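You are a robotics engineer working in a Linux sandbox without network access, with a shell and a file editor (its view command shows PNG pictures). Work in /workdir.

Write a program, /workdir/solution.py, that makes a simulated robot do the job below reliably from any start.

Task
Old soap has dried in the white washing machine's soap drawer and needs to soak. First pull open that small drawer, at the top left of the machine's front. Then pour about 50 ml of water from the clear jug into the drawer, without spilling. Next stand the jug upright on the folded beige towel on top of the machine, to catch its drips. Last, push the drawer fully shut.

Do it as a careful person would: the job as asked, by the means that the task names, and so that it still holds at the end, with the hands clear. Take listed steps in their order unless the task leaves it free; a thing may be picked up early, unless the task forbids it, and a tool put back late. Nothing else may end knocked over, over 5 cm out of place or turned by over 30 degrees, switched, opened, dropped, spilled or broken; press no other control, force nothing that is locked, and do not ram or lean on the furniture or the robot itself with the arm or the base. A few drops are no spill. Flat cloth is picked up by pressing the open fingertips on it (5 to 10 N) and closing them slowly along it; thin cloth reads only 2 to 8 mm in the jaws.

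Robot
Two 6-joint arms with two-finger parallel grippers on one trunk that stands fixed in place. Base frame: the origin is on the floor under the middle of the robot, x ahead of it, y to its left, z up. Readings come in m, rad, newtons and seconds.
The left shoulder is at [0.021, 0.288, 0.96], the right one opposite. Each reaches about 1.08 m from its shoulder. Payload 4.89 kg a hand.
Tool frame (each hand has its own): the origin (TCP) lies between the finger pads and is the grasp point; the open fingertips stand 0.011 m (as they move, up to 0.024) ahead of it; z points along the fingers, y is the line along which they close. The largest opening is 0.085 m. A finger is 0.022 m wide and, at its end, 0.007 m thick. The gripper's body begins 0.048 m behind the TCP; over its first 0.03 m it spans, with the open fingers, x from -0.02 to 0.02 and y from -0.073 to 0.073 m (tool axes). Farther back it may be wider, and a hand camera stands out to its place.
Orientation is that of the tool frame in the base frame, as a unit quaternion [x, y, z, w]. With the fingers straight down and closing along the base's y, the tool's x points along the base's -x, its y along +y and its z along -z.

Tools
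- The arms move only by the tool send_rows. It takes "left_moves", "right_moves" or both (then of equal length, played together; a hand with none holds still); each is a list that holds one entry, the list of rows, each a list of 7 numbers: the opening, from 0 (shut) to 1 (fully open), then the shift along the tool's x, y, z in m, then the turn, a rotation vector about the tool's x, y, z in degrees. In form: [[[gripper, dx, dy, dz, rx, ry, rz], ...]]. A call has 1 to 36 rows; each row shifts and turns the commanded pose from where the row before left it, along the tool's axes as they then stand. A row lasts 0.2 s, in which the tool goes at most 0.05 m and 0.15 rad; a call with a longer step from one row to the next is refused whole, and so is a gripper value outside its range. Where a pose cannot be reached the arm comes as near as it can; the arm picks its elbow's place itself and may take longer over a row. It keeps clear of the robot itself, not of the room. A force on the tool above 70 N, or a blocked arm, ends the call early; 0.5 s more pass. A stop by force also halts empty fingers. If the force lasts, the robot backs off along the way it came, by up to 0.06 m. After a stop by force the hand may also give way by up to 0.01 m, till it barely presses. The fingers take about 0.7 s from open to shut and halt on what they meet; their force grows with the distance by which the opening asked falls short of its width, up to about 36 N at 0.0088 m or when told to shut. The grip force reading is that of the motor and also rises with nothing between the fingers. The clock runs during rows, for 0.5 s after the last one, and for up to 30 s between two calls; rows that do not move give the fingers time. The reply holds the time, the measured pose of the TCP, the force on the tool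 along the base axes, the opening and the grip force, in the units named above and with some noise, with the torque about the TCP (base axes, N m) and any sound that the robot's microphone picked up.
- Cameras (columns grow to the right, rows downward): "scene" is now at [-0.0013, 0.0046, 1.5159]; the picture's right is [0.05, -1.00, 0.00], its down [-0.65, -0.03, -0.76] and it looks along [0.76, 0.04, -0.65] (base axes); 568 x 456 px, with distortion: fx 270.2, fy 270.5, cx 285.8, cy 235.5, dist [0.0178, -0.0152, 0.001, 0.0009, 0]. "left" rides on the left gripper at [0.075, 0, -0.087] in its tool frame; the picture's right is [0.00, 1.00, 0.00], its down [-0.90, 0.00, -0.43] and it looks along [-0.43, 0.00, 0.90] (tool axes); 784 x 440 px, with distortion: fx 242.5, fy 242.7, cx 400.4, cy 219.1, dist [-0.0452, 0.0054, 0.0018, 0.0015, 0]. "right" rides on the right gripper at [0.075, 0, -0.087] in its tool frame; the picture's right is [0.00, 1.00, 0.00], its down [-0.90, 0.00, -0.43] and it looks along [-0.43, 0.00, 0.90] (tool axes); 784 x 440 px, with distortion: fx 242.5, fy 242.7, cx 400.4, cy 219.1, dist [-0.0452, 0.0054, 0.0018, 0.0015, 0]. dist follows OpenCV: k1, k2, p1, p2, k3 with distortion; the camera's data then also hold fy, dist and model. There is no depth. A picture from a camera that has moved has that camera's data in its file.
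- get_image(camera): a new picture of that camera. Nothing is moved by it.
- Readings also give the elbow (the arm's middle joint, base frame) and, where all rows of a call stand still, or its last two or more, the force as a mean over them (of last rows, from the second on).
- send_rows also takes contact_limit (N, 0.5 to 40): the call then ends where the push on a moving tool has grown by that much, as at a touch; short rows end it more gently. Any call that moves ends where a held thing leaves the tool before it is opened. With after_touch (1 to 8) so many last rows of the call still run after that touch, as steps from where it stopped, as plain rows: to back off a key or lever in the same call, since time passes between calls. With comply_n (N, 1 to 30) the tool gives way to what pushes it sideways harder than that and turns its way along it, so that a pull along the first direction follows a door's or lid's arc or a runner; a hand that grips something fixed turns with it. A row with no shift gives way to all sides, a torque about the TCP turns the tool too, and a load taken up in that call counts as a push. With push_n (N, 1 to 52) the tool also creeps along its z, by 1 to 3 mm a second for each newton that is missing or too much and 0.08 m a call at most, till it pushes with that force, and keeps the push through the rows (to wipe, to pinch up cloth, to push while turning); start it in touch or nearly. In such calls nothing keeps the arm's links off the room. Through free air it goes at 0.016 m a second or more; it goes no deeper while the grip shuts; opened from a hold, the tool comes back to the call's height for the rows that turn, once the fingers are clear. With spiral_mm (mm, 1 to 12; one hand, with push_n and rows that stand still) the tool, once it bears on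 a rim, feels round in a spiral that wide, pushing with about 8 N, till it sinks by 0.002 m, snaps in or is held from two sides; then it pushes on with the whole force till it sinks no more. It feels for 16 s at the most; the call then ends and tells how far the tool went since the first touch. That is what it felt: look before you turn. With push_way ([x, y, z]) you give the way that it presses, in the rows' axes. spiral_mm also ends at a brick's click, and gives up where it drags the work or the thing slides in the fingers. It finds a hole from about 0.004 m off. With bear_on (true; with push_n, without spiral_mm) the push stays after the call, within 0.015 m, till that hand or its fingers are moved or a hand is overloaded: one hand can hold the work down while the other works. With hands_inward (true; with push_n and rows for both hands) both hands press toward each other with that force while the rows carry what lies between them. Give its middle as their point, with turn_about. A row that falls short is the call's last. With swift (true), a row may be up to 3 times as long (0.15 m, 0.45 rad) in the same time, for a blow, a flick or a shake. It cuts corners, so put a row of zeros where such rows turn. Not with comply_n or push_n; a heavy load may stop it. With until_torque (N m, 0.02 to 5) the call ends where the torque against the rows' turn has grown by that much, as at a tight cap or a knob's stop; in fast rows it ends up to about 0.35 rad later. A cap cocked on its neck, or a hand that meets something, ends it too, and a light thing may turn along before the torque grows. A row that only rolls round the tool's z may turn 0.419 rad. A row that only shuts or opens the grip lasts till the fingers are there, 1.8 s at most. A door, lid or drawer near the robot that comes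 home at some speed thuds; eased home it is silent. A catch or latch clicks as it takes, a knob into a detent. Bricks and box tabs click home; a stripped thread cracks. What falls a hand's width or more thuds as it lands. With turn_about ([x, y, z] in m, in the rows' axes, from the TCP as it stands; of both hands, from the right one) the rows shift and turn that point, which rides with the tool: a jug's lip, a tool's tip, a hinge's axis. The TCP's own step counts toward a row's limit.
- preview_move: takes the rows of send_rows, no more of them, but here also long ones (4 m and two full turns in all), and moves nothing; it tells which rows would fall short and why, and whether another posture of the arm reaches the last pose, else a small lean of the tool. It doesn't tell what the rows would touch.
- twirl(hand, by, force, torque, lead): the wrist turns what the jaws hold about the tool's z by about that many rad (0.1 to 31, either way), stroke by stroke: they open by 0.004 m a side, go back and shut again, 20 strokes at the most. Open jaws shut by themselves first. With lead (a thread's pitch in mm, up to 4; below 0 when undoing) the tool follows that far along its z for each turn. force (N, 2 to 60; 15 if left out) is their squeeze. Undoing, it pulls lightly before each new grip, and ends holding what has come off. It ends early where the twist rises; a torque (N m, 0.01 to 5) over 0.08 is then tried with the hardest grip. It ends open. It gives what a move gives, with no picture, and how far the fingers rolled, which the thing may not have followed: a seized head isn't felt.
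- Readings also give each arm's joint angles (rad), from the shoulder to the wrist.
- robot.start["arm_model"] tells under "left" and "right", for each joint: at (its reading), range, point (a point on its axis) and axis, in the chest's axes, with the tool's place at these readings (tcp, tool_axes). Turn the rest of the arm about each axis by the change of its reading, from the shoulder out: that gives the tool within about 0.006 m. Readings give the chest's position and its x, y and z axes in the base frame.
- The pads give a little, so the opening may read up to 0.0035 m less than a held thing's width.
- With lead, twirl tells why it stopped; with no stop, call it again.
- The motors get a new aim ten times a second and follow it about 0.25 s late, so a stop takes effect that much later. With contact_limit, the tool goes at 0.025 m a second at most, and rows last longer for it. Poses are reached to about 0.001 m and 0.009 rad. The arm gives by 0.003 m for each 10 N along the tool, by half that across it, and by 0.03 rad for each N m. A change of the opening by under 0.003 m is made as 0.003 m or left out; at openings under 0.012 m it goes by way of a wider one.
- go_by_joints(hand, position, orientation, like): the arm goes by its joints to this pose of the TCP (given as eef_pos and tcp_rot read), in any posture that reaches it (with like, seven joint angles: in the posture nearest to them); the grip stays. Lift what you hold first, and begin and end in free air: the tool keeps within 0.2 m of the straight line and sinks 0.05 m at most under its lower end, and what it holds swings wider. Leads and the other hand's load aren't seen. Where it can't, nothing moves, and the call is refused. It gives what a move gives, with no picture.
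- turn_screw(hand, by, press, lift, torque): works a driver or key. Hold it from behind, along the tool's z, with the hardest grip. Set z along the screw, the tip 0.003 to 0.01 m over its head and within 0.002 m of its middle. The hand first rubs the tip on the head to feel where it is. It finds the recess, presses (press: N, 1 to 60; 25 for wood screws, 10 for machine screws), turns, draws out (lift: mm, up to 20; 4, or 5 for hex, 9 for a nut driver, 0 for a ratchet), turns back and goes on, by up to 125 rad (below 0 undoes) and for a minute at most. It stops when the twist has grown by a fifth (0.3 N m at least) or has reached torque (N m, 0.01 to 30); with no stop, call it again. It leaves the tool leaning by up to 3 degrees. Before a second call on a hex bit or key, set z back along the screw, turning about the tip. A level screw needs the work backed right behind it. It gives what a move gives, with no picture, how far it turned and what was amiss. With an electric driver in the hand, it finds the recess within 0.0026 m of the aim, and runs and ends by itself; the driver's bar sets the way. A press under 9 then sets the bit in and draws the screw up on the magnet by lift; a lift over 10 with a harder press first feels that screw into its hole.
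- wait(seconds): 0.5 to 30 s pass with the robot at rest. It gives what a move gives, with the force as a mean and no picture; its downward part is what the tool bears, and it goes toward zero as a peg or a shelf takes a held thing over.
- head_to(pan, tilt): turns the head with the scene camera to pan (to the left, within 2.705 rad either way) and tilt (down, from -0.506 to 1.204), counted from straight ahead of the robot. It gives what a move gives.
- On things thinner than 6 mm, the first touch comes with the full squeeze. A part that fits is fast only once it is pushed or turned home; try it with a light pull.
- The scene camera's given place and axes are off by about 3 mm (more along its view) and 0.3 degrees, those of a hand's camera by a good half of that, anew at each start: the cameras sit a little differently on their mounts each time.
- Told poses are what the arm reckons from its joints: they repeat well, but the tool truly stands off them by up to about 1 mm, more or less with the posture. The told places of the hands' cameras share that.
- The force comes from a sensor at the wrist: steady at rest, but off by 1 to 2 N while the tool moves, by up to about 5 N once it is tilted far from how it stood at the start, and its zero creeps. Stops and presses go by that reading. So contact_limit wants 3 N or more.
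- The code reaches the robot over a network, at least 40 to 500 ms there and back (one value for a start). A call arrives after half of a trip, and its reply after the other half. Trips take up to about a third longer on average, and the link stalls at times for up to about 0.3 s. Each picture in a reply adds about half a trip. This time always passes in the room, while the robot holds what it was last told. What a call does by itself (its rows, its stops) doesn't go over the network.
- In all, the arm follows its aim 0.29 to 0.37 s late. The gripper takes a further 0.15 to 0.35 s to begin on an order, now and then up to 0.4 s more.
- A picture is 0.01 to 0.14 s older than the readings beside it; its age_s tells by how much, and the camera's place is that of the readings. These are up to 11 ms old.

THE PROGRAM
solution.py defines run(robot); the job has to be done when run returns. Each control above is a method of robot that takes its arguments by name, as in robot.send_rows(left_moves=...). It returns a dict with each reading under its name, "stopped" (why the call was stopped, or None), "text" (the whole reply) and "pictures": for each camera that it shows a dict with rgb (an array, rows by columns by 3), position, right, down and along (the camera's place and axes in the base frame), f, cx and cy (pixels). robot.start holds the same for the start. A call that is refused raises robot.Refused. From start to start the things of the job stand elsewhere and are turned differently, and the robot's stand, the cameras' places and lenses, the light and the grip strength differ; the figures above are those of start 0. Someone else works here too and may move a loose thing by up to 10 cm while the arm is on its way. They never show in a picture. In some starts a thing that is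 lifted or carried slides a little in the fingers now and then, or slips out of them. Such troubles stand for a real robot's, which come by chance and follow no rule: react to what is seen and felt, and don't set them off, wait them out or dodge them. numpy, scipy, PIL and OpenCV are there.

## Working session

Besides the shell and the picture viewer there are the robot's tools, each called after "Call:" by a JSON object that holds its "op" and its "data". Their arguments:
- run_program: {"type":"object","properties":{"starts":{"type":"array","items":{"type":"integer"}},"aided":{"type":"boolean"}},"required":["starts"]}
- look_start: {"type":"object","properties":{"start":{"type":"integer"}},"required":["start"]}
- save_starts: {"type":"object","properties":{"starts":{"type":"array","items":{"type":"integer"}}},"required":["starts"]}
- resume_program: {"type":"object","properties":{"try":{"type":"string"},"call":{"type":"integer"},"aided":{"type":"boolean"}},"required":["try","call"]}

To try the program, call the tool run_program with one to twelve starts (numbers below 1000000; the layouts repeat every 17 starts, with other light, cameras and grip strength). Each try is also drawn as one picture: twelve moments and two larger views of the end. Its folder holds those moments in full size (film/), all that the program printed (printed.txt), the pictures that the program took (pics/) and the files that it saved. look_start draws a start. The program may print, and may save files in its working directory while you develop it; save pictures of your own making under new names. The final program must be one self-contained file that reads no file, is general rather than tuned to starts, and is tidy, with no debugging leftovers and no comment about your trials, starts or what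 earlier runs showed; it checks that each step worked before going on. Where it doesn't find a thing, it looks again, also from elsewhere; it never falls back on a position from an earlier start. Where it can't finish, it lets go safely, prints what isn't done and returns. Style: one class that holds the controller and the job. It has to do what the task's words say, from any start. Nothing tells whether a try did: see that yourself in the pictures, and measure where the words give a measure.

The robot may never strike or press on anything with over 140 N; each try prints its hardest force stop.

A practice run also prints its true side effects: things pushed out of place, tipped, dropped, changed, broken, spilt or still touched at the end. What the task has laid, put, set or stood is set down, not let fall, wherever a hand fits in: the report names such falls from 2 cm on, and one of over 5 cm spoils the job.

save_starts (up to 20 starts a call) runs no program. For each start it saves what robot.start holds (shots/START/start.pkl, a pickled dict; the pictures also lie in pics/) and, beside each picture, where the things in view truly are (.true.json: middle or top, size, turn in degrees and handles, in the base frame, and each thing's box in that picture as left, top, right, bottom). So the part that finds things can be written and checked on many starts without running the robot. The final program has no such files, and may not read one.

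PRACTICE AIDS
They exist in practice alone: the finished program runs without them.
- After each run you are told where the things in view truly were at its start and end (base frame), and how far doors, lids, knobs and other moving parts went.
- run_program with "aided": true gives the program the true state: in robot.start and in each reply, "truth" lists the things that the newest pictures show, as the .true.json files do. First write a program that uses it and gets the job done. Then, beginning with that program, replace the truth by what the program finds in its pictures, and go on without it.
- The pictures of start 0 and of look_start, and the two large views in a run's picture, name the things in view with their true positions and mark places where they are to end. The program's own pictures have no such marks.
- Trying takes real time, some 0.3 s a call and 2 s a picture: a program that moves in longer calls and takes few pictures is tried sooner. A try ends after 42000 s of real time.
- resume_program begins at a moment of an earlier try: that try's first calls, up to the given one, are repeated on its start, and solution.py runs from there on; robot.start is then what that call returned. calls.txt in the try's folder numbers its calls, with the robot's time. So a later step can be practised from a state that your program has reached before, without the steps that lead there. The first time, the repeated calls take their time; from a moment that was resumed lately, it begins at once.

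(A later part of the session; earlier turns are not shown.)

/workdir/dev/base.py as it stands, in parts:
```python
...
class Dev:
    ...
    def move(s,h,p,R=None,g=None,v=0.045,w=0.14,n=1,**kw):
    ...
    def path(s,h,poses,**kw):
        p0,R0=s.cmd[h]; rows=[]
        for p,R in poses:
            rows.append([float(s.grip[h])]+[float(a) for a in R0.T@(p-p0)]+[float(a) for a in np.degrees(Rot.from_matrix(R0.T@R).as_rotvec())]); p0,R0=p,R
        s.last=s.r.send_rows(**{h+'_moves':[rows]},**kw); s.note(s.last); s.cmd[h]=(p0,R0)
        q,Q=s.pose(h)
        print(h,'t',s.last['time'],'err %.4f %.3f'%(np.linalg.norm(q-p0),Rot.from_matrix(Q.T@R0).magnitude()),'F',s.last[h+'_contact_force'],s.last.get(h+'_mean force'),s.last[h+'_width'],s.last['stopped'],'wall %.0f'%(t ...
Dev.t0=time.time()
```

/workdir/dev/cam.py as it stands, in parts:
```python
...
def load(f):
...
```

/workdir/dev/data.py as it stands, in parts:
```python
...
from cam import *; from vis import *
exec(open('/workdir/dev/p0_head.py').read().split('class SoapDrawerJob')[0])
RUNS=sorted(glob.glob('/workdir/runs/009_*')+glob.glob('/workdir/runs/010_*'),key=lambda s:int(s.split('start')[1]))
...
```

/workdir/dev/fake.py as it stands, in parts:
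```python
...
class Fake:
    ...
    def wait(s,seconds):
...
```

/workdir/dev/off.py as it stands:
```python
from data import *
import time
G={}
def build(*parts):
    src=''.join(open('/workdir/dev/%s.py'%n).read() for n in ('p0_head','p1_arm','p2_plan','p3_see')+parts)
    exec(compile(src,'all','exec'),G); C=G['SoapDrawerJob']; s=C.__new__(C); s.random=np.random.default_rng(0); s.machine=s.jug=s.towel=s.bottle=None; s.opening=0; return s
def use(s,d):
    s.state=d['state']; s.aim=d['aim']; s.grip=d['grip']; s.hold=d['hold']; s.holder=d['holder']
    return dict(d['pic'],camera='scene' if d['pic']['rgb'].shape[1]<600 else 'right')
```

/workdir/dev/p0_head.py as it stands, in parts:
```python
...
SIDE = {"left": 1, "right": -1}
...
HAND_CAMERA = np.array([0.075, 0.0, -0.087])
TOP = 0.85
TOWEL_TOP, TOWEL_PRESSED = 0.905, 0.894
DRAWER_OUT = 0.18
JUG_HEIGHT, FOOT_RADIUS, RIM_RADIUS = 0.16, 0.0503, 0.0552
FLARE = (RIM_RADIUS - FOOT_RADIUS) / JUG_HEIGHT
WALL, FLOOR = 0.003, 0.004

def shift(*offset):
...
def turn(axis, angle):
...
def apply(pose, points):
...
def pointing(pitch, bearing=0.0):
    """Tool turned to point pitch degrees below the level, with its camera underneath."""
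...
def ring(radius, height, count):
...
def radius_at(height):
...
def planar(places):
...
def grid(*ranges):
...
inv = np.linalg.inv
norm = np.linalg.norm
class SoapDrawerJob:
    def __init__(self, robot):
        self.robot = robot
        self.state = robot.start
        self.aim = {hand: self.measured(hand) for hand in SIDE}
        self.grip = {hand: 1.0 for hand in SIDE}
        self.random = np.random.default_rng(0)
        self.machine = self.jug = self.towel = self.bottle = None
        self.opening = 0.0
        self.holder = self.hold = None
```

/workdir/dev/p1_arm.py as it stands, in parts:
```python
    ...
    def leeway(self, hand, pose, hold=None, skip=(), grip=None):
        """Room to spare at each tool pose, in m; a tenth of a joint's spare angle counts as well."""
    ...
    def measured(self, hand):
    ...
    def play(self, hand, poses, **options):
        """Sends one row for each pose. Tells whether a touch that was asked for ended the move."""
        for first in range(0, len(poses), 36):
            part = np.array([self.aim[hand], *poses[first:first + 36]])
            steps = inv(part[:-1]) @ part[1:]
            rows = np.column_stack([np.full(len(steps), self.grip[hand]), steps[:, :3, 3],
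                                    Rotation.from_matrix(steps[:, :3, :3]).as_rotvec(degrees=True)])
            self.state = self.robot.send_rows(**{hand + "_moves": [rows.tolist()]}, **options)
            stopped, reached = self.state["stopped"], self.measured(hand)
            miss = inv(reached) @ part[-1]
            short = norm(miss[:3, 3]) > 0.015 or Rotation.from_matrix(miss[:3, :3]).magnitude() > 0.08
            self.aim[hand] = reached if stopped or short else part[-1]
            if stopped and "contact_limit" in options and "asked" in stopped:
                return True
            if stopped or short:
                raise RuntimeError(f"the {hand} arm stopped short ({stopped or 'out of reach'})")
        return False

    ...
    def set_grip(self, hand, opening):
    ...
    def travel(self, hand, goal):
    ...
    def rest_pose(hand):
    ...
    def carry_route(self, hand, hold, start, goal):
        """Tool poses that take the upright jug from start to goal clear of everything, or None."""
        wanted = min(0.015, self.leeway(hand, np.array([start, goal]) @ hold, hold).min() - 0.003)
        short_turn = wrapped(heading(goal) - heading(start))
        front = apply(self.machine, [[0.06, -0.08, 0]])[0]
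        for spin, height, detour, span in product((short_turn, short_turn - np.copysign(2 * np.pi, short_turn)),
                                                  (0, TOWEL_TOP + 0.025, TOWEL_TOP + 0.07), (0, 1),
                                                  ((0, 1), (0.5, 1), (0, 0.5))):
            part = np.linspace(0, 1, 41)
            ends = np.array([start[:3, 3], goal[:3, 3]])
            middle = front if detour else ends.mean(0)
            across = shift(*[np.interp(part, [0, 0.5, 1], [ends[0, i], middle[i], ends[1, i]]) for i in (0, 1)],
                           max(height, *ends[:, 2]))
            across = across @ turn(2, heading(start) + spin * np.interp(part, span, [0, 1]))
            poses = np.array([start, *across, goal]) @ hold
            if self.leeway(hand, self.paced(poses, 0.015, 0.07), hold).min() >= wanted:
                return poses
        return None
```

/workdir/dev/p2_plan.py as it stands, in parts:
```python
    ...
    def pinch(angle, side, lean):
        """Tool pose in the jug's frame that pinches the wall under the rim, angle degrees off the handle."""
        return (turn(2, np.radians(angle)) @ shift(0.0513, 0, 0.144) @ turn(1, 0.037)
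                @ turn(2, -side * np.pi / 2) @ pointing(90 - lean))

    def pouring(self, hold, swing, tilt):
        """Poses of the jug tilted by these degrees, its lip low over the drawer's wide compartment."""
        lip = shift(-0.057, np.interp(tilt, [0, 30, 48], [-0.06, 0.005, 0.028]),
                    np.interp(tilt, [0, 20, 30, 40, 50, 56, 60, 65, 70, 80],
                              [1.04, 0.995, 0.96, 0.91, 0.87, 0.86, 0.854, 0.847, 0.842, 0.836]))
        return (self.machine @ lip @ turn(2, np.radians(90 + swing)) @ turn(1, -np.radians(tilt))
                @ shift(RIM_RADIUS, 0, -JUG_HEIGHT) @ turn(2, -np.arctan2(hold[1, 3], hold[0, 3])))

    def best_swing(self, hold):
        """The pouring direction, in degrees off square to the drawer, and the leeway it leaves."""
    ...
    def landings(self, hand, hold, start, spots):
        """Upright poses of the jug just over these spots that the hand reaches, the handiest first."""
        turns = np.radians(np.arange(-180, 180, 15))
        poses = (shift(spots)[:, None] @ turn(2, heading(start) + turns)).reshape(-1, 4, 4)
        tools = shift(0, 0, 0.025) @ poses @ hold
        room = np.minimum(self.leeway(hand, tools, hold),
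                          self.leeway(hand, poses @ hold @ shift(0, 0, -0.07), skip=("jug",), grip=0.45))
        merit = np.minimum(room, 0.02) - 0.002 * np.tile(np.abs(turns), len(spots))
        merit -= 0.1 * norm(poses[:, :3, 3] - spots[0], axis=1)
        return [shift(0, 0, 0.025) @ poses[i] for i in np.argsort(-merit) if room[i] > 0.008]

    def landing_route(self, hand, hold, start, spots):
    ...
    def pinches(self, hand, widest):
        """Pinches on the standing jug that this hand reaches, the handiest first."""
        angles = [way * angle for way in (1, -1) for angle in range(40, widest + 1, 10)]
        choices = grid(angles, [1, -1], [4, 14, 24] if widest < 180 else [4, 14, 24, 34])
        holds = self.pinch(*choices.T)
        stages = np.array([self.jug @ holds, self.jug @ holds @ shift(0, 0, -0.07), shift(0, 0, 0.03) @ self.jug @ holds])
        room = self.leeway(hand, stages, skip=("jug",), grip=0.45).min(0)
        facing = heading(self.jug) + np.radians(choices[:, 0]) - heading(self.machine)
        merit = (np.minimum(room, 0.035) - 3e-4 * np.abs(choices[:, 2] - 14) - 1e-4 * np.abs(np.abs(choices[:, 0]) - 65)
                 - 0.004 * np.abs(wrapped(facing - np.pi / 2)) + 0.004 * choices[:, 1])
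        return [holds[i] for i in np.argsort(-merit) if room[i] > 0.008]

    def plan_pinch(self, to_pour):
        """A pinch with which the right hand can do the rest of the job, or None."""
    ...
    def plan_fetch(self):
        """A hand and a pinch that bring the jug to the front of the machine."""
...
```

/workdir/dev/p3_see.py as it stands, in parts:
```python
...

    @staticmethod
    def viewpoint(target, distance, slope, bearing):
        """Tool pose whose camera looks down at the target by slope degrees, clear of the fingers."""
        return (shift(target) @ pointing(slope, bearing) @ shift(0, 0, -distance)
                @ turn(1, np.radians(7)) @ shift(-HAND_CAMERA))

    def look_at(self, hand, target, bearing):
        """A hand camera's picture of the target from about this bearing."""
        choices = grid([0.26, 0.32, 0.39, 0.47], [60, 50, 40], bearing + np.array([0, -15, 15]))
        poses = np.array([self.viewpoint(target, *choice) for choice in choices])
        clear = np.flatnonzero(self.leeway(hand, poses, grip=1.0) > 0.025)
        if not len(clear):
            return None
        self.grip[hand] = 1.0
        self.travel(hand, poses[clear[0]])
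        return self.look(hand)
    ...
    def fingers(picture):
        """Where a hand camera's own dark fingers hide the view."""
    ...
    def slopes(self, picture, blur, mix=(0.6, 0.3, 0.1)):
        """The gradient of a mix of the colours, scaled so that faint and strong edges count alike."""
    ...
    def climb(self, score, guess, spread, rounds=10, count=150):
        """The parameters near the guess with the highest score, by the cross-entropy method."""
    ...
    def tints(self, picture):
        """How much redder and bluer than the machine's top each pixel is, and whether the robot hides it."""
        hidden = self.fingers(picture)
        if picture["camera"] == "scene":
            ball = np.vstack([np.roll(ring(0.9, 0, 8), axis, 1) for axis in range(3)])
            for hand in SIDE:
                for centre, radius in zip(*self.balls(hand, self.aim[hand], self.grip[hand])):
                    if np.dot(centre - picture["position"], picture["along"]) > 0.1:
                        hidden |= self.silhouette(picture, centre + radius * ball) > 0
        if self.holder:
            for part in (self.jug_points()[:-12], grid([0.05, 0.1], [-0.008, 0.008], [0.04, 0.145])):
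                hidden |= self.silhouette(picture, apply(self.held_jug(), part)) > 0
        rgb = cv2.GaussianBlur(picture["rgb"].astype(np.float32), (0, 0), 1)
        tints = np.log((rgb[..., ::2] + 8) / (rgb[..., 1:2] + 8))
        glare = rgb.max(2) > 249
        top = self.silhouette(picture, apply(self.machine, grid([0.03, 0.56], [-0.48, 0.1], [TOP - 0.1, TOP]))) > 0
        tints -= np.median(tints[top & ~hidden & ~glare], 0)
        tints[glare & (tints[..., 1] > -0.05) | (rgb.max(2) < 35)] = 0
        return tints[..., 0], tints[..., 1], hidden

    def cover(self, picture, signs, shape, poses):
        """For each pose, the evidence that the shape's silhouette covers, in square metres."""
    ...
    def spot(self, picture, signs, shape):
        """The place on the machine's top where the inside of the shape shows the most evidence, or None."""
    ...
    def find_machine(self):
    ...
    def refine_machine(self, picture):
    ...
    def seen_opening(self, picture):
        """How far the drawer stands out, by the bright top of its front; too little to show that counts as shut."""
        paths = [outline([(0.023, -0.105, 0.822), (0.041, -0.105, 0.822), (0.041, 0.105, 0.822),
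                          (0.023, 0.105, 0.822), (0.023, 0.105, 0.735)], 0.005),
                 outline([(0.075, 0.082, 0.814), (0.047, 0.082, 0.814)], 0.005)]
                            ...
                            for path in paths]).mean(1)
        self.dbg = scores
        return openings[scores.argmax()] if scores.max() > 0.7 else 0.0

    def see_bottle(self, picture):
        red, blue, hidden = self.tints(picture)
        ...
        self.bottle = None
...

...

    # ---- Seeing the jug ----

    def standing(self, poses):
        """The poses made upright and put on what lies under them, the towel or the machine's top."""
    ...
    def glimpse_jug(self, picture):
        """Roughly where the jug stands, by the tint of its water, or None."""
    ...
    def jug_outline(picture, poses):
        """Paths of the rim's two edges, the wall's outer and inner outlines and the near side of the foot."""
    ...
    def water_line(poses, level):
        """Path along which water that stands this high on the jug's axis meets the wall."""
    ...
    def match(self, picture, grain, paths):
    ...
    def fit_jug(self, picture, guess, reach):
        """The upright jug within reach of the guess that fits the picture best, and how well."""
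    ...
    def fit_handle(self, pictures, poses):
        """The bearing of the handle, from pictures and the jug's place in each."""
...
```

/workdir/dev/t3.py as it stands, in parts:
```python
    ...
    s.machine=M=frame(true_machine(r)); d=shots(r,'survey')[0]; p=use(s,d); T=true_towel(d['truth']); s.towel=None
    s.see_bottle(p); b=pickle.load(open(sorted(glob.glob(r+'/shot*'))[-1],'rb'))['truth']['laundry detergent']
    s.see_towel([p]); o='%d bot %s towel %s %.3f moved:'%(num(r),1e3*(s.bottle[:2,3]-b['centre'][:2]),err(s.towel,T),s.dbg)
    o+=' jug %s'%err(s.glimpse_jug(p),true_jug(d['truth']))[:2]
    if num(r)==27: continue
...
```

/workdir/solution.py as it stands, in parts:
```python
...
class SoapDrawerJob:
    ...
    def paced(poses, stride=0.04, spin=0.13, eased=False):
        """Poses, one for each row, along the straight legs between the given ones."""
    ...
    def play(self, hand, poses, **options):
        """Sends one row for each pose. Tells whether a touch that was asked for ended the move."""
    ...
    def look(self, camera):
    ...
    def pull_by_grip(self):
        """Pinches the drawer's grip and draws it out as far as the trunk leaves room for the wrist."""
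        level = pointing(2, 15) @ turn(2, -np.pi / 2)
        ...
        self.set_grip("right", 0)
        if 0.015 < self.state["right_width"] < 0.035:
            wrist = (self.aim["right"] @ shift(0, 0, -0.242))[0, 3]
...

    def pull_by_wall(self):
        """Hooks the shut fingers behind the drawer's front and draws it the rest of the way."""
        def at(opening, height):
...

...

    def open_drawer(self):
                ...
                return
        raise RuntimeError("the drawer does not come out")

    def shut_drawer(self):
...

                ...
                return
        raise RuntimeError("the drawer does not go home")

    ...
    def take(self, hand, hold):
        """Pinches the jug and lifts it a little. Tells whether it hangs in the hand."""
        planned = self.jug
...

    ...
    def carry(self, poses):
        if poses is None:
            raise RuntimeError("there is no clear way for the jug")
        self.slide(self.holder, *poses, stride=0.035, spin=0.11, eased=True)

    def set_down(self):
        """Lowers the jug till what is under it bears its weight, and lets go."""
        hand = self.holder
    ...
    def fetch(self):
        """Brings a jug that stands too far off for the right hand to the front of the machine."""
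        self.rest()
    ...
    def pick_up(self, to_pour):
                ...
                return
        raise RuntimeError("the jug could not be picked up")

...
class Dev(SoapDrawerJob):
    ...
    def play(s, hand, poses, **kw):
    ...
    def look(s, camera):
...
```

```bash
cd /workdir; sed -n '/^def run(robot)/,$p' runs/011_start27/solution.py | tail -n 22; sed -n '28,42p' runs/010_start27/calls.txt | cut -c1-120; cut -c1-220 runs/011_start27/printed.txt | head -30; head -3 runs/011_start27/calls.txt; grep -n -i "resum\|repeat" runs/011_start27/calls.txt | head -3
```

```text
def run(robot):
    d=Dev(robot); d.run(); d.tag='end'; d.look('scene'); print('.'*1500)

def run(robot):
    d=Dev(robot); d.holder='right'; d.grip['right']=0; d.opening=0.18
    d.machine=np.array([[0.9992009587217894, -0.03996803834887158, 0.0, 0.618], [0.03996803834887158, 0.9992009587217894, 0.0, 0.119], [0.0, 0.0, 1.0, 0.0], [0.0, 0.0, 0.0, 1.0]])
    d.hold=np.array([[0.7836306626852201, 0.49965778904323926, -0.36914100063247474, 0.025650000000000006], [0.4698027931455317, -0.8654326770204219, -0.17410231789933958, -0.0444271032141417], [-0.406458263604247, -0.036991558411180805, -0.9129202071123919, 0.144], [0.0, 0.0, 0.0, 1.0]])
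    d.jug=np.array([[-0.9998476951563913, 0.017452406437283637, 0.0, 0.8764970300555496], [-0.017452406437283637, -0.9998476951563913, 0.0, 0.03034032192552703], [0.0, 0.0, 1.0, 0.85], [0.0, 0.0, 0.0, 1.0]])
    d.towel=np.array([[-0.40673664307580026, 0.9135454576426009, 0.0, 0.778], [-0.9135454576426009, -0.40673664307580026, 0.0, -0.237], [0.0, 0.0, 1.0, 0.85], [0.0, 0.0, 0.0, 1.0]])
    d.bottle=np.array([[0.9992009587217894, -0.03996803834887158, 0.0, 1.030046271599613], [0.03996803834887158, 0.9992009587217894, 0.0, 0.07603993263105183], [0.0, 0.0, 1.0, 0.85], [0.0, 0.0, 0.0, 1.0]])
    d.aim["right"]=np.array([[-0.7753121226483459, -0.5146855715652879, 0.3660462742564514, 0.8500755768126638], [-0.48340748072649514, 0.8565806366179574, 0.18051820004874353, 0.07431300445154539], [-0.4064582636042471, -0.03699155841118079, -0.9129202071123919, 1.019], [0.0, 0.0, 0.0, 1.0]])
    P=d.paced(d.carry_route("right",d.hold,d.held_jug(),d.pouring(d.hold,0,0)),0.035,0.11,True)
    for i in range(0,len(P),2):
        d.play('right',P[i:i+2]); d.tag='held'; d.look('right'); j=d.T['water jug']; print(j['tilt'],j['centre'],j['foot_top_z'],d.state['right_grasp_force'])
28 59.7 s get_image
29 61.2 s send_rows
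30 64.2 s send_rows
31 64.5 s get_image
32 65.9 s send_rows
33 67.2 s wait
34 69.8 s send_rows
35 71.5 s send_rows
36 72.9 s wait
37 73.2 s get_image
38 74.8 s wait
39 78.6 s send_rows
40 78.9 s get_image
41 80.5 s wait
42 80.8 s get_image
  right t76.2 w4 n2 [ 0.2182 -0.0494  1.0236] F [-1.3, -1.0, -6.6] w 0.0059 {}  
1 [0.843, 0.035, 0.96] [0.878, 1.042] 38.6
  right t78.2 w9 n2 [ 0.1765 -0.0335  1.0253] F [-3.1, -0.1, 0.6] w 0.0048 {}  
2 [0.8, 0.046, 0.932] [0.849, 1.014] 9.0
  right t80.9 w17 n2 [ 0.1205 -0.0142  1.0232] F [-0.8, -1.6, 0.0] w 0.0033 {}  
0 [0.741, 0.065, 0.93] [0.85, 1.01] 35.7
  right t83.0 w23 n2 [0.0585 0.0071 1.0237] F [-0.4, -1.4, 0.0] w 0.0033 {}  
0 [0.673, 0.084, 0.93] [0.85, 1.011] 36.1
  right t84.9 w29 n2 [0.0008 0.0272 1.023 ] F [0.0, -0.7, 0.6] w 0.0033 {}  
1 [0.611, 0.102, 0.93] [0.848, 1.011] 36.5
  right t87.6 w37 n2 [-0.04    0.0404  1.0233] F [-1.6, -1.0, -0.7] w 0.0035 {}  
4 [0.569, 0.118, 0.927] [0.843, 1.011] 35.6
  right t89.6 w42 n2 [-0.0567  0.0466  1.0231] F [-0.2, -1.3, 0.0] w 0.0035 {}  
4 [0.551, 0.123, 0.927] [0.843, 1.011] 36.8
1 3.2 s send_rows
2 6.8 s send_rows
3 7.2 s get_image
```

```bash
cd /workdir; python3 - <<'E'
s=open('runs/011_start27/solution.py').read()
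s=s[:s.index("    for i in range(0,len(P),2):")]+'''    P=d.paced([d.aim['right'],*P[:7]],0.005,0.05)
    d.play('right',P[:30],contact_limit=4); d.tag='held'; d.look('right'); j=d.T['water jug']; print(j['tilt'],j['centre'],j['foot_top_z'],d.state['right_grasp_force'],d.state['stopped'])
'''
open('solution.py','w').write(s)
E
```

```text
(no output)
```

Call:
{"op": "resume_program", "data": {"try": "010_start27", "call": 38, "aided": true}}

```text
start 27: the program ran to its end; ended at 79 s after 2 calls; force stops 0; side effects: water jug is still touched; picture: runs/012_start27/film.png
truly, at the start (base frame, m): washing machine soap drawer middle [0.723, 0.119, 0.77], slid to 0.0 (shut 0.0, open 0.2); water jug middle [0.857, 0.03, 0.93], turned 1.0 degrees; folded hand towel middle [0.778, -0.237, 0.878], turned -114.0 degrees; aired towel middle [0.723, 0.719, 1.188], its own corners [[0.731, 0.586, 1.076], [0.728, 0.848, 1.079], [0.719, 0.843, 1.081], [0.725, 0.592, 1.084]], 7% lying open; microwave timer dial middle [0.479, 0.69, 0.948], turned to -0.0 degrees (shut 0.0, open 300.0); washing machine power button middle [0.654, -0.22, 0.76], slid to -0.0 (shut 0.0, open 0.002); washing machine program dial middle [0.64, -0.065, 0.776], turned to -0.0 degrees (shut 0.0, open 315.0); washing machine start button middle [0.659, -0.325, 0.76], slid to -0.0 (shut 0.0, open 0.002)
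truly, at the end (base frame, m): washing machine soap drawer middle [0.543, 0.111, 0.77], slid to 0.1809 (shut 0.0, open 0.2); water jug middle [0.819, 0.041, 0.93], turned 5.0 degrees; folded hand towel middle [0.778, -0.237, 0.878], turned -114.0 degrees; laundry detergent middle [1.019, 0.06, 0.991], turned -88.0 degrees; lid middle [1.019, 0.06, 1.116], turned -88.0 degrees; microwave power dial middle [0.479, 0.69, 1.045], turned to 180.0 degrees (shut 0.0, open 180.0); washing machine program dial middle [0.64, -0.065, 0.776], turned to -0.0 degrees (shut 0.0, open 315.0); microwave door middle [0.249, 0.708, 0.992], turned to 0.0 degrees (shut 0.0, open 100.0); microwave timer dial middle [0.479, 0.69, 0.948], turned to -0.0 degrees (shut 0.0, open 300.0); aired towel middle [0.723, 0.719, 1.188], its own corners [[0.731, 0.586, 1.076], [0.728, 0.848, 1.079], [0.719, 0.843, 1.081], [0.725, 0.592, 1.084]], 7% lying open; wiping cloth middle [1.07, -0.214, 0.861], its own corners [[1.008, -0.149, 0.853], [1.004, -0.159, 0.858], [0.989, -0.168, 0.86], [1.01, -0.149, 0.868]], 28% lying open; washing machine power button middle [0.654, -0.22, 0.76], slid to -0.0 (shut 0.0, open 0.002)
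truly, parts that move: washing machine soap drawer slides from 0 (shut) to 200 (open) mm: 0 at the start, 0 to 180.9 on the way, 180.9 at the end; microwave timer dial turns from 0 (shut) to 300 (open) degrees: -0 at the start, -0 to -0 on the way, -0 at the end; washing machine power button slides from 0 (shut) to 2 (open) mm: -0 at the start, -0 to -0 on the way, -0 at the end; washing machine program dial turns from 0 (shut) to 315 (open) degrees: -0 at the start, -0 to -0 on the way, -0 at the end; washing machine start button slides from 0 (shut) to 2 (open) mm: -0 at the start, -0 to -0 on the way, -0 at the end; microwave door turns from 0 (shut) to 100 (open) degrees: 0 at the start, 0 to 0 on the way, 0 at the end; washing machine door turns from 0 (shut) to 130 (open) degrees: 0 at the start, 0 to 0 on the way, 0 at the end; microwave power dial turns from 0 (shut) to 180 (open) degrees: 180 at the start, 180 to 180 on the way, 180 at the end
  right t77.9 w31 n30 [ 0.1916 -0.039   1.0258] F [-1.1, -1.3, -0.4] w 0.0073 {'contact_limit': 4} stopped in row 11 (right hand): the force on the tool changed by as mu 
1 [0.819, 0.041, 0.931] [0.85, 1.011] 0.2 stopped in row 11 (right hand): the force on the tool changed by as much as was asked; the commanded pose now lies on the row's line, as far along as the tool got
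```

```bash
cd /workdir/dev; python3 - <<'E'
s=open('p0_head.py').read()
s=s.replace('DRAWER_OUT = 0.18\n','DRAWER_OUT = 0.18\nLIFT = 0.018\nDOSE = 50.0\n')
s=s.replace('''        self.holder = self.hold = None
''','''        self.holder = self.hold = None
        self.empty_weight = 0.0
''')
open('p0_head.py','w').write(s)

s=open('p1_arm.py').read()
s=s.replace('''Tells whether a touch that was asked for ended the move."""''','''Tells whether a touch, or the jug slipping, ended the move."""''')
s=s.replace('''if stopped and "contact_limit" in options and "asked" in stopped:''','''if stopped and ("contact_limit" in options or self.holder):''')
s=s.replace("(0, TOWEL_TOP + 0.025, TOWEL_TOP + 0.07)","(0, TOWEL_TOP + LIFT, TOWEL_TOP + 0.07)").replace("wanted = min(0.015, self.leeway(hand, np.array([start, goal])","wanted = min(0.013, self.leeway(hand, np.array([start, goal])")
open('p1_arm.py','w').write(s)

s=open('p2_plan.py').read()
s=s.replace("shift(0.0513, 0, 0.144) @ turn(1, 0.037)","shift(0.053, 0, np.interp(lean, [24, 34], [0.137, 0.144])) @ turn(1, FLARE)")
s=s.replace("shift(0, 0, 0.025)","shift(0, 0, LIFT)").replace("[-0.06, 0.005, 0.028]","[-0.06, 0.008, 0.035]")
s=s.replace("[1.04, 0.995, 0.96, 0.91, 0.87, 0.86, 0.854, 0.847, 0.842, 0.836]","[1.03, 0.992, 0.958, 0.906, 0.868, 0.857, 0.851, 0.845, 0.84, 0.834]")
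s=s.replace("3e-4 * np.abs(choices[:, 2] - 14)","4e-4 * np.abs(choices[:, 2] - 10)")
s+='''
    @staticmethod
    def volume(level, tilt=0.0):
        """Millilitres in the jug tilted by these degrees when the water reaches this high on its low side."""
        heights = np.linspace(FLOOR, level, 401)
        heights = (heights[1:] + heights[:-1]) / 2
        radii = radius_at(heights) - WALL
        depths = (level - heights) / np.tan(np.radians(tilt) + 1e-9) - FLARE * (level - heights)
        wetted = np.arccos(np.clip(1 - depths / radii, -1, 1))
        return 1e6 * (level - FLOOR) * np.mean(radii ** 2 * (wetted - np.sin(2 * wetted) / 2))

    def brimming_tilt(self, millilitres):
        tilts = np.arange(85, 19, -1)
        return np.interp(millilitres, [self.volume(JUG_HEIGHT, tilt) for tilt in tilts], tilts)
'''
open('p2_plan.py','w').write(s)

s=open('p3_see.py').read()
s=s.replace('''        if self.holder:
            for part''','''        jug = self.held_jug() if self.holder else self.jug
        if jug is not None:
            for part''').replace("apply(self.held_jug(), part)","apply(jug, part)").replace("and whether the robot hides it","and whether an arm or the jug hides it")
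a=s.index('    def see_bottle('); b=s.index('    # ---- Seeing the jug')
s=s[:a]+'''    def locate(self, pictures, colour, shape, last, turns):
        """The pose of a thing of this colour and shape on the top, sought near its last one, or None."""
        evidence = [np.clip(colour(red, blue), hidden - 1.0, 1).astype(np.float32)
                    for red, blue, hidden in map(self.tints, pictures)]
        guess = self.spot(pictures[0], evidence[0], shape) if last is None else last
        if guess is None:
            return None

        def score(places):
            return (sum(self.cover(picture, signs, shape, guess @ planar(places))
                        for picture, signs in zip(pictures, evidence)) - 0.02 * norm(places * [1, 1, 0.02], axis=1))

        fits = []
        for angles in turns:
            places = grid(*[np.linspace(-0.08, 0.08, 5)] * 2, np.radians(angles))
            fits.append(self.climb(score, places[np.argmax(score(places))], [0.02, 0.02, 0.03 * len(angles)], 7, 60))
        place, area = max(fits, key=lambda fit: fit[1])
        return guess @ planar(place) if area > 0.004 else None

    def see_bottle(self, pictures):
        shape = np.vstack([grid([-0.035, 0.035], [-0.075, 0.075], [0, 0.19]), grid([0], [-0.03, 0.03], [0.27])])
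        seen = self.locate(pictures, lambda red, blue: np.maximum(10 * np.minimum(blue, 2 * red) - 1, -0.4),
                           shape, self.bottle, [[0]])
        self.bottle = self.bottle if seen is None else seen

    def see_towel(self, pictures):
        shape = np.vstack([grid([-x, x], [-0.082, 0.082], [z])
                           for x, z in ((0.1, 0), (0.112, 0.02), (0.085, 0.045), (0.03, 0.054))])
        seen = self.locate(pictures, lambda red, blue: np.minimum(0.5 * red - blue - 0.065, blue + 0.26) / 0.03,
                           shape, self.towel, [range(-36, 37, 18), range(54, 127, 18)])
        self.towel = self.towel if seen is None else seen
        return seen is not None

'''+s[b:]
s=s.replace("        self.dbg = scores\n","")
s+='''
    def fit_hold(self, picture, upright=True):
        """The pose of the jug in the hand, how well it fits and, if it is upright, the level of its water."""
        pivot = turn(2, np.arctan2(self.hold[1, 3], self.hold[0, 3])) @ shift(0.053, 0, self.hold[2, 3])
        pinched, levels = self.held_jug() @ pivot, np.arange(0.035, 0.115, 0.0005)
        grains = [self.grain(picture, blur) for blur in (2, 1.1, 0.5)]
        fine, broad = self.slopes(picture, 1.5), self.slopes(picture, 2.5) + self.slopes(picture, 2.5, (1.3, -0.8, -0.5))

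        def posed(slides):
            return pinched @ turn(0, slides[..., 3]) @ turn(1, slides[..., 4]) @ shift(slides[..., :3]) @ inv(pivot)

        def score(slides, grain):
            poses = posed(slides)
            water = -self.across(picture, fine, self.water_line(poses, slides[:, 5])).mean(1) if upright else 0.6
            return 0.72 * self.match(picture, grain, self.jug_outline(picture, poses)) + 0.2 * water

        far = grid([0], [-0.003, 0, 0.003], np.arange(-0.03, 0.007, 0.003),
                   np.radians(np.arange(-12, 13, 2)), np.radians(np.arange(-8, 5, 2)), [0])
        far = far[np.argsort(-self.match(picture, grains[0], self.jug_outline(picture, posed(far))))[:4]]
        spread, fits = np.array([0.001, 0.0015, 0.0015, 0.015, 0.01, 0.002]), []
        for slide in [np.zeros(6), *far, *self.random.normal(0, 1.5 * spread, (6 if upright else 2, 6))]:
            slide[5] = levels[np.argmin(self.across(picture, broad, self.water_line(posed(slide), levels)).mean(1))]
            for grain, part in zip(grains, (1, 0.4, 0.2)):
                slide, fit = self.climb(lambda slides: score(slides, grain), slide, part * spread, 6, 100)
            fits.append((slide, fit))
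        slide, fit = self.climb(lambda slides: score(slides, grains[-1]), max(fits, key=lambda fit: fit[1])[0], 0.2 * spread, 15)
        return posed(slide), fit, slide[5]
'''
open('p3_see.py','w').write(s)
E
cat > p5_job.py <<'E'

    # ---- Looking around ----

    def rest(self):
        for hand in SIDE:
            self.travel(hand, self.rest_pose(hand))

    def get_ready(self):
        for hand in SIDE:
            rest = self.rest_pose(hand)
            self.slide(hand, shift(0, 0, rest[2, 3] - self.aim[hand][2, 3]) @ self.aim[hand], rest)
        self.find_machine()
        self.survey()

    def views_of_top(self):
        yield self.look("scene")
        for across in (-0.05, -0.25):
            self.grip["right"] = 1.0
            self.travel("right", self.machine @ self.viewpoint([0.22, across, TOP], 0.48, 60, 0))
            yield self.look("right")

    def survey(self):
        for picture in self.views_of_top():
            self.jug = self.towel = self.bottle = None
            self.jug = self.glimpse_jug(picture)
            self.see_bottle([picture])
            if self.see_towel([picture]) and self.jug is not None:
                return
        raise RuntimeError("the jug or the towel is not to be seen on the machine")

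    def find_jug(self):
        for attempt in range(4):
            pictures, poses = [], []
            for bearing in ((50, -5), (35, 10))[attempt % 2]:
                picture = self.look_at("right", self.jug[:3, 3] + 0.08 * Z, bearing)
                pose, score = (None, 0) if picture is None else self.fit_jug(picture, self.jug, 0.12)
                if score > 0.5:
                    pictures.append(picture)
                    poses.append(pose)
                    self.jug = self.standing(pose)
            if len(poses) >= (2 if attempt < 2 else 1) and norm((poses[0] - poses[-1])[:3, 3]) < 0.015:
                self.jug = shift(self.jug[:3, 3]) @ turn(2, self.fit_handle(pictures, poses))
                return
            if not poses:
                self.rest()
                self.survey()
        raise RuntimeError("the jug is not to be seen standing on the machine")

    def jug_still_there(self, hand):
        pose, score = self.fit_jug(self.look(hand), self.jug, 0.016)
        moved = norm((pose - self.jug)[:2, 3])
        if score > 0.45:
            self.jug = self.standing(pose)
        return score > 0.45 and moved < 0.011

    # ---- The drawer ----

    def depth(self):
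        """How far the right hand's TCP has come along the drawer's way, from the grip of the shut drawer."""
        return (inv(self.machine) @ self.measured("right"))[0, 3]

    def view_drawer(self):
        self.grip["right"] = 1.0
        self.travel("right", self.machine @ self.viewpoint([-0.06, -0.03, 0.82], 0.3, 58, 0))
        return self.look("right")

    def inspect_drawer(self):
        seen = self.seen_opening(self.view_drawer())
        if abs(seen - self.opening) > 0.012:
            self.opening = seen

    def pull_by_grip(self):
        """Pinches the drawer's grip and draws it out as far as the trunk leaves room for the wrist."""
        level = pointing(2, 15) @ turn(2, -np.pi / 2)
        before = self.machine @ shift(-self.opening - 0.04, 0, 0.7545) @ level
        inward = self.machine[:3, 0]
        self.grip["right"] = 0.55
        self.travel("right", before)
        if not self.slide("right", shift(0.06 * inward) @ before, contact_limit=4):
            self.slide("right", before)
            return
        if not self.felt and abs(self.depth()) < 0.012:
            self.machine, self.felt = self.machine @ shift(self.depth(), 0, 0), True
        self.opening = max(0.0, -self.depth())
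        self.slide("right", shift(-0.004 * inward) @ self.aim["right"])
        self.set_grip("right", 0)
        if 0.015 < self.state["right_width"] < 0.035:
            wrist = (self.aim["right"] @ shift(0, 0, -0.242))[0, 3]
            pull = np.clip(wrist - 0.252, 0.02, 0.085)
            self.slide("right", shift(-pull * inward) @ self.aim["right"], stride=0.01)
            self.opening += pull
        self.set_grip("right", 0.55)
        clear = shift(-0.028 * inward) @ self.aim["right"]
        self.slide("right", clear, shift(0.1 * Z) @ clear, shift(0.15 * Z) @ clear @ turn(0, -0.3))

    def pull_by_wall(self):
        """Hooks the shut fingers behind the drawer's front and draws it the rest of the way."""
        def at(opening, height):
            return self.machine @ shift(0.057 - opening, 0.039, height) @ pointing(85)

        self.grip["right"] = 0
        self.travel("right", at(self.opening - 0.01, 0.92))
        self.slide("right", at(self.opening - 0.01, 0.87))
        if not self.slide("right", at(self.opening - 0.01, 0.818), contact_limit=5):
            self.slide("right", at(DRAWER_OUT, 0.818), stride=0.01)
            self.slide("right", at(DRAWER_OUT - 0.012, 0.818))
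            self.opening = DRAWER_OUT
        self.slide("right", shift(0.1 * Z) @ self.aim["right"])

    def open_drawer(self):
        self.refine_machine(self.view_drawer())
        for _ in range(6):
            if self.opening < 0.06:
                self.pull_by_grip()
            else:
                self.pull_by_wall()
            self.inspect_drawer()
            if self.opening > DRAWER_OUT - 0.015:
                return
        raise RuntimeError("the drawer does not come out")

    def shut_drawer(self):
        """Eases the drawer in, so that its water stays inside, and presses it past its catch."""
        def at(depth):
            return self.machine @ shift(depth, 0, 0.806) @ pointing(60)

        for _ in range(3):
            self.grip["right"] = 0
            self.travel("right", shift(0.06 * Z) @ at(-self.opening - 0.03))
            self.slide("right", at(-self.opening - 0.03), at(-self.opening - 0.004), stride=0.02)
            self.slide("right", at(-0.01), stride=0.008, eased=True)
            for force in (10, 20, 30, 40):
                self.slide("right", at(0.025), stride=0.0015, contact_limit=force)
                home = self.depth() > SHUT_DEPTH
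                self.slide("right", at(-0.005), stride=0.005)
                if home:
                    break
            self.opening = 0.0
            self.slide("right", at(-0.05), shift(0.06 * Z) @ at(-0.06))
            self.inspect_drawer()
            if home and self.opening == 0:
                return
        raise RuntimeError("the drawer does not go home")

    # ---- Holding the jug ----

    def held_jug(self):
        return self.aim[self.holder] @ inv(self.hold)

    def weight(self, hand):
        self.state = self.robot.wait(seconds=0.5)
        return -self.state[hand + "_mean force"][2]

    def hangs(self):
        return self.weight(self.holder) - self.empty_weight > 2.5 and self.state[self.holder + "_width"] > 0.0015

    def check_hold(self):
        """Corrects the hold for what the jug has slid in the fingers. Gives the picture that shows it."""
        picture = self.look(self.holder)
        pose, score, _ = self.fit_hold(picture)
        if score > 0.38:
            self.hold = inv(pose) @ self.aim[self.holder]
        return picture

    def firmly_held(self):
        return self.hold[2, 3] < JUG_HEIGHT - 0.009 and abs(self.hold[2, 1]) < 0.2

    def take(self, hand, hold):
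        """Pinches the jug and lifts it a little. Tells whether it hangs in the hand."""
        self.grip[hand] = 0.45
        self.travel(hand, self.jug @ hold @ shift(0, 0, -0.075))
        if not self.jug_still_there(hand):
            return False
        self.slide(hand, self.jug @ hold @ shift(0, 0, -0.06))
        if self.slide(hand, self.jug @ hold, contact_limit=3.5) or not self.jug_still_there(hand):
            self.withdraw(hand)
            return False
        self.slide(hand, self.jug @ hold)
        self.empty_weight = self.weight(hand)
        self.set_grip(hand, 0)
        self.holder, self.hold = hand, hold
        self.slide(hand, shift(LIFT * Z) @ self.aim[hand], stride=0.006)
        if not self.hangs():
            self.set_down()
            return False
        self.check_hold()
        return True

    def withdraw(self, hand):
        self.slide(hand, self.aim[hand] @ shift(0, 0, -0.075), stride=0.02)

    def release(self):
        hand, self.jug = self.holder, self.standing(self.held_jug())
        self.holder = self.hold = None
        self.set_grip(hand, 0.45)
        self.withdraw(hand)

    def set_down(self):
        """Lowers the jug till what is under it bears its weight, and lets go."""
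        hand = self.holder
        drop = (self.held_jug() - self.standing(self.held_jug()))[2, 3]
        lowest = shift(-(drop + 0.02) * Z) @ self.aim[hand]
        if self.weight(hand) - self.empty_weight > 1.2:
            self.slide(hand, lowest, stride=0.0025, contact_limit=3)
        while self.weight(hand) - self.empty_weight > 1.2 and self.aim[hand][2, 3] > lowest[2, 3] - 0.05:
            self.slide(hand, shift(-0.002 * Z) @ self.aim[hand])
        self.release()

    def could_stand(self):
        """Whether the whole foot of the held jug is over the bare top or over the towel."""
        foot = apply(self.standing(self.held_jug()), ring(0.04, 0, 8))
        on_top = np.all(np.abs(apply(inv(self.machine), foot)[:, :2] - [0.3, -0.19]) < [0.275, 0.3])
        on_towel = np.all(np.abs(apply(inv(self.towel), foot)[:, :2]) < [0.12, 0.09], 1)
        return on_towel.all() or on_top and not on_towel.any()

    def after_slip(self):
        """The jug's weight has left the hand: lets go of it, unless it can be lifted off an unsafe place."""
        hand = self.holder
        if not self.could_stand():
            for _ in range(3):
                self.set_grip(hand, 0)
                if self.state[hand + "_grasp_force"] > 12:
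                    break
            if self.state[hand + "_width"] > 0.0015:
                self.hold = shift(0, 0, LIFT) @ self.hold
                self.slide(hand, shift(LIFT * Z) @ self.aim[hand], stride=0.006)
                if self.hangs():
                    return
        self.release()

    def carry(self, plan):
        """Carries the jug along the route that plan gives. Returns a picture on arrival, None if the jug got away."""
        for _ in range(5):
            poses = plan()
            if poses is None:
                return None
            stopped = self.slide(self.holder, *poses, stride=0.015, spin=0.09, contact_limit=3.5)
            if not self.hangs():
                self.after_slip()
                stopped = True
            if not self.holder:
                return None
            picture = self.check_hold()
            if not stopped:
                return picture
            self.see_towel([picture, self.look("scene")])
        raise RuntimeError("something is in the jug's way")

    def carry_to(self, spots):
        return self.carry(lambda: self.landing_route(self.holder, self.hold, self.held_jug(), spots()))

    def put_aside(self):
        """Stands a held jug at the front of the top, or where it is if there is no way there."""
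        if self.holder:
            self.carry_to(self.near_spots)
        if self.holder:
            if not self.could_stand():
                raise RuntimeError("there is no clear way for the jug")
            self.set_down()

    def fetch(self):
        """Brings a jug that stands too far off for the right hand to the front of the machine."""
        self.rest()
        hand, hold = self.plan_fetch()
        self.take(hand, hold)
        self.put_aside()
        self.travel(hand, self.rest_pose(hand))

    def pick_up(self, to_pour):
        for _ in range(6):
            self.find_jug()
            hold = self.plan_pinch(to_pour)
            if hold is None:
                self.fetch()
            elif self.take("right", hold):
                return
        raise RuntimeError("the jug could not be picked up")

    # ---- Pouring ----

    def bring_over_drawer(self):
        """Ends with the jug upright and firmly held over the drawer; gives the direction to pour in."""
        def plan():
            swing, room = self.best_swing(self.hold)
            if room < 0.004 or not self.firmly_held():
                return None
            return self.carry_route("right", self.hold, self.held_jug(), self.pouring(self.hold, swing, 0))

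        for _ in range(8):
            if not self.holder:
                self.pick_up(True)
            swing, room = self.best_swing(self.hold)
            miss = inv(self.held_jug()) @ self.pouring(self.hold, swing, 0) - np.eye(4)
            if room >= 0.004 and self.firmly_held() and norm(miss[:3, 3]) < 0.008 and norm(miss[:3, :3]) < 0.1:
                return swing
            if self.carry(plan) is None:
                self.put_aside()
        raise RuntimeError("the jug could not be brought over the drawer")

    def gauge(self):
        """Millilitres in the held jug, once three pictures agree on its level."""
        levels = []
        for _ in range(8):
            self.state = self.robot.wait(seconds=0.5)
            pose, score, level = self.fit_hold(self.look("right"))
            if score > 0.38:
                self.hold = inv(pose) @ self.aim["right"]
                levels.append(level)
            if len(levels) >= 3 and np.ptp(levels[-3:]) < 0.0007:
                return self.volume(np.mean(levels[-3:]))
        if len(levels) < 3:
            raise RuntimeError("the water's level cannot be read")
        return self.volume(np.median(levels))

    def tip(self, swing, brimming, peak):
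        """Tips the jug briefly to peak degrees; just short of brimming it looks how the jug sags in the fingers."""
        def eased(start, end, count):
            return start + (end - start) * (1 - np.cos(np.linspace(0, np.pi, count + 1)[1:])) / 2

        def tilt(hold, angles):
            return self.play("right", self.pouring(hold, swing, np.asarray(angles)) @ hold)

        pause = brimming - 8
        stopped = tilt(self.hold, eased(0, pause, 18))
        if not stopped:
            pose, score, _ = self.fit_hold(self.look("right"), upright=False)
            hold = inv(pose) @ self.aim["right"] if score > 0.38 else self.hold
            stopped = tilt(hold, [*eased(pause, peak, 7), *[peak] * 5, *eased(2 * peak, 0, 44)[22:]])
        if stopped:
            lean = np.degrees(np.arccos(self.held_jug()[2, 2]))
            tilt(self.hold, eased(lean, 0, 20))
        if not self.hangs():
            self.release()
            raise RuntimeError("the jug slipped out of the fingers while it was tipped")

    def pour(self):
        swing = self.bring_over_drawer()
        full = left = self.gauge()
        excess = EXCESS
        for _ in range(4):
            peak = self.brimming_tilt(full - DOSE) + excess
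            self.tip(swing, self.brimming_tilt(left), peak)
            left = self.gauge()
            if full - left > DOSE - 10:
                print(f"Poured about {full - left:.0f} ml.")
                return
            excess = peak - self.brimming_tilt(left)
            swing = self.bring_over_drawer()
        raise RuntimeError(f"only about {full - left:.0f} ml came out")

    # ---- The towel ----

    def hover_over_towel(self):
        """Carries the jug over the middle of the towel, following it if it was moved. Tells whether it got there."""
        for _ in range(4):
            picture = self.carry_to(self.towel_spots)
            if picture is None:
                return False
            aimed = self.towel
            if not self.see_towel([picture, self.look("scene")]):
                return False
            if norm((self.towel - aimed)[:2, 3]) < 0.012:
                return True
        return False

    def stands_on_towel(self):
        self.find_jug()
        self.rest()
        seen = self.see_towel([self.look("scene")])
        return seen and np.all(np.abs((inv(self.towel) @ self.jug)[:2, 3]) < [0.05, 0.038])

    def stand_on_towel(self):
        for _ in range(4):
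            if not self.holder:
                self.pick_up(False)
            if self.hover_over_towel():
                self.set_down()
            else:
                self.put_aside()
            if self.stands_on_towel():
                return
        raise RuntimeError("the jug does not come to stand on the towel")

    # ---- The job ----

    def let_go(self):
        try:
            self.put_aside()
            if self.machine is not None:
                self.rest()
        except (RuntimeError, self.robot.Refused) as trouble:
            print(f"The hands could not be brought clear: {trouble}.")

    def run(self):
        steps = [("finding the things", self.get_ready), ("opening the drawer", self.open_drawer),
                 ("pouring the water", self.pour), ("standing the jug on the towel", self.stand_on_towel),
                 ("shutting the drawer", self.shut_drawer)]
        for index, (_, step) in enumerate(steps):
            try:
                step()
            except (RuntimeError, self.robot.Refused) as trouble:
                print(f"Not done: {', '.join(name for name, _ in steps[index:])}; {trouble}.")
                break
        self.let_go()
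E
sed -i 's/^DOSE = 50.0/DOSE = 50.0\nEXCESS = 2.0\nSHUT_DEPTH = 0.003/; s/        self.opening = 0.0$/        self.opening = 0.0\n        self.felt = False/' p0_head.py
cat > t4.py <<'E'
from off import *
s=build('p5_job'); s.holder='right'
print([ (t,round(s.volume(.16,t))) for t in range(50,75,3)], s.volume(.076))
for f in ['007_start0/shot_23','007_start0/shot_up0','007_start0/shot_up1','008_start0/shot_e','008_start0/shot_f']:
    d=pickle.load(open('/workdir/runs/%s.pkl'%f,'rb')); p=dict(d['pic'],camera='right')
    C=np.eye(4); C[:3,:3]=np.transpose([p['right'],p['down'],p['along']]); C[:3,3]=p['position']
    K=np.eye(4); a=np.arcsin(.43); K[:3,:3]=np.transpose([[0,1,0],[-np.cos(a),0,-np.sin(a)],[-np.sin(a),0,np.cos(a)]]); K[:3,3]=HAND_CAMERA
    s.aim={'right':C@inv(K)}; s.hold=shift(0,0,.009)@s.pinch(60,1,15)
    for i in range(2): P,sc,lv=s.fit_hold(p); print(f,'%.2f lv %.1f V %.0f tilt %.1f brim %.1f'%(sc,lv*1e3,s.volume(lv),np.degrees(np.arccos(P[2,2])),s.brimming_tilt(s.volume(lv))))
for f in ['007_start0/shot_r60','007_start0/shot_r64','007_start0/shot_r68','008_start0/shot_a','008_start0/shot_c']:
    d=pickle.load(open('/workdir/runs/%s.pkl'%f,'rb')); p=dict(d['pic'],camera='right')
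    C=np.eye(4); C[:3,:3]=np.transpose([p['right'],p['down'],p['along']]); C[:3,3]=p['position']
    s.aim={'right':C@inv(K)}; t0=time.time(); P,sc,lv=s.fit_hold(p,False); print(f,'%.2f tilt %.1f'%(sc,np.degrees(np.arccos(P[2,2]))),time.time()-t0)
E
python3 t4.py; sed -i 's/s.see_bottle(p)/s.jug=None; s.jug=s.glimpse_jug(p); s.see_bottle([p])/; s/ %.3f moved/ moved/; s/,s.dbg)/)/; s/err(s.glimpse_jug(p),/err(s.jug,/' t3.py; export OMP_NUM_THREADS=1; (python3 t3.py 0 & python3 t3.py 1; wait) | sort
```

```text
[(50, 712), (53, 658), (56, 597), (59, 527), (62, 454), (65, 382), (68, 313), (71, 248), (74, 188)] 532.7067248855963
007_start0/shot_23 0.34 lv 70.4 V 489 tilt 9.9 brim 60.6
007_start0/shot_23 0.33 lv 70.3 V 489 tilt 9.8 brim 60.6
007_start0/shot_up0 0.58 lv 64.5 V 444 tilt 0.6 brim 62.4
007_start0/shot_up0 0.58 lv 64.5 V 444 tilt 0.6 brim 62.4
007_start0/shot_up1 0.57 lv 54.4 V 368 tilt 1.1 brim 65.6
007_start0/shot_up1 0.57 lv 54.4 V 368 tilt 1.1 brim 65.6
008_start0/shot_e 0.58 lv 57.2 V 389 tilt 1.0 brim 64.7
008_start0/shot_e 0.58 lv 57.2 V 389 tilt 1.1 brim 64.7
008_start0/shot_f 0.61 lv 57.5 V 391 tilt 0.9 brim 64.6
008_start0/shot_f 0.62 lv 57.5 V 391 tilt 0.9 brim 64.6
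007_start0/shot_r60 0.60 tilt 58.4 0.40858960151672363
007_start0/shot_r64 0.54 tilt 62.7 0.41011619567871094
007_start0/shot_r68 0.57 tilt 66.7 0.4135584831237793
008_start0/shot_a 0.54 tilt 67.7 0.4161372184753418
008_start0/shot_c 0.54 tilt 67.7 0.4155242443084717
18 bot [14.  2.] towel [-14.   0.  -9.] moved: jug [7. 2.]  0/ 6  2/ 6  2/ 7  1/ 6  1/ 7
19 bot [-0.  1.] towel [-9.  0. -3.] moved: jug [0. 4.]  3/ 4  3/ 4  5/ 4  4/ 4  3/ 4
20 bot [-14.  -4.] towel [-15.  -4.  -8.] moved: jug [ 9. -3.]  6/ 6  6/ 6  7/ 6  6/ 6  8/ 6
21 bot [-3. -2.] towel [-14.  -1.  -3.] moved: jug [8. 3.]  7/ 7  7/ 7  8/ 8  7/ 7  7/ 8
22 bot [-4.  1.] towel [-5. -1. -4.] moved: jug [15. -2.] 19/ 5 17/ 5 17/ 5 20/ 5 16/ 5
23 bot [  -1. -275.] towel [ 8. -6. -2.] moved: jug [-7.  8.] 13/15 14/ 6 13/19 13/19 15/16
24 bot [-3.  1.] towel [-4.  3.  1.] moved: jug [ 7. -6.]  8/ 4  8/ 4  9/ 5  9/ 4  8/ 4
25 bot [-5. -8.] towel [ -5. -10.  -2.] moved: jug [12. -1.]  8/15  9/15  9/17  9/16  9/16
26 bot [16. -1.] towel [ 7. -9.  4.] moved: jug [12.  5.]  5/ 3  6/ 4  5/56  5/35  7/ 5
28 bot [1. 2.] towel [-9. -0. -0.] moved: jug [-25.  -9.]  4/13  4/13  4/20  4/18  4/16
29 bot [-3. -4.] towel [-13.   2.  -0.] moved: jug [-3.  6.] 14/ 4 14/13 16/65 16/ 9 15/12
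30 bot [2. 7.] towel [3. 5. 0.] moved: jug [1. 1.]  4/ 4  5/ 4  4/ 5  5/ 4  4/ 5
31 bot [-1.  0.] towel [-7. -0. -4.] moved: jug [14.  4.]  9/ 2 10/18 11/26  9/10 10/ 9
32 bot [10.  6.] towel [-12.   4.  -4.] moved: jug [-9.  2.] 10/ 2 10/ 2 11/ 2 12/ 2 10/ 2
```

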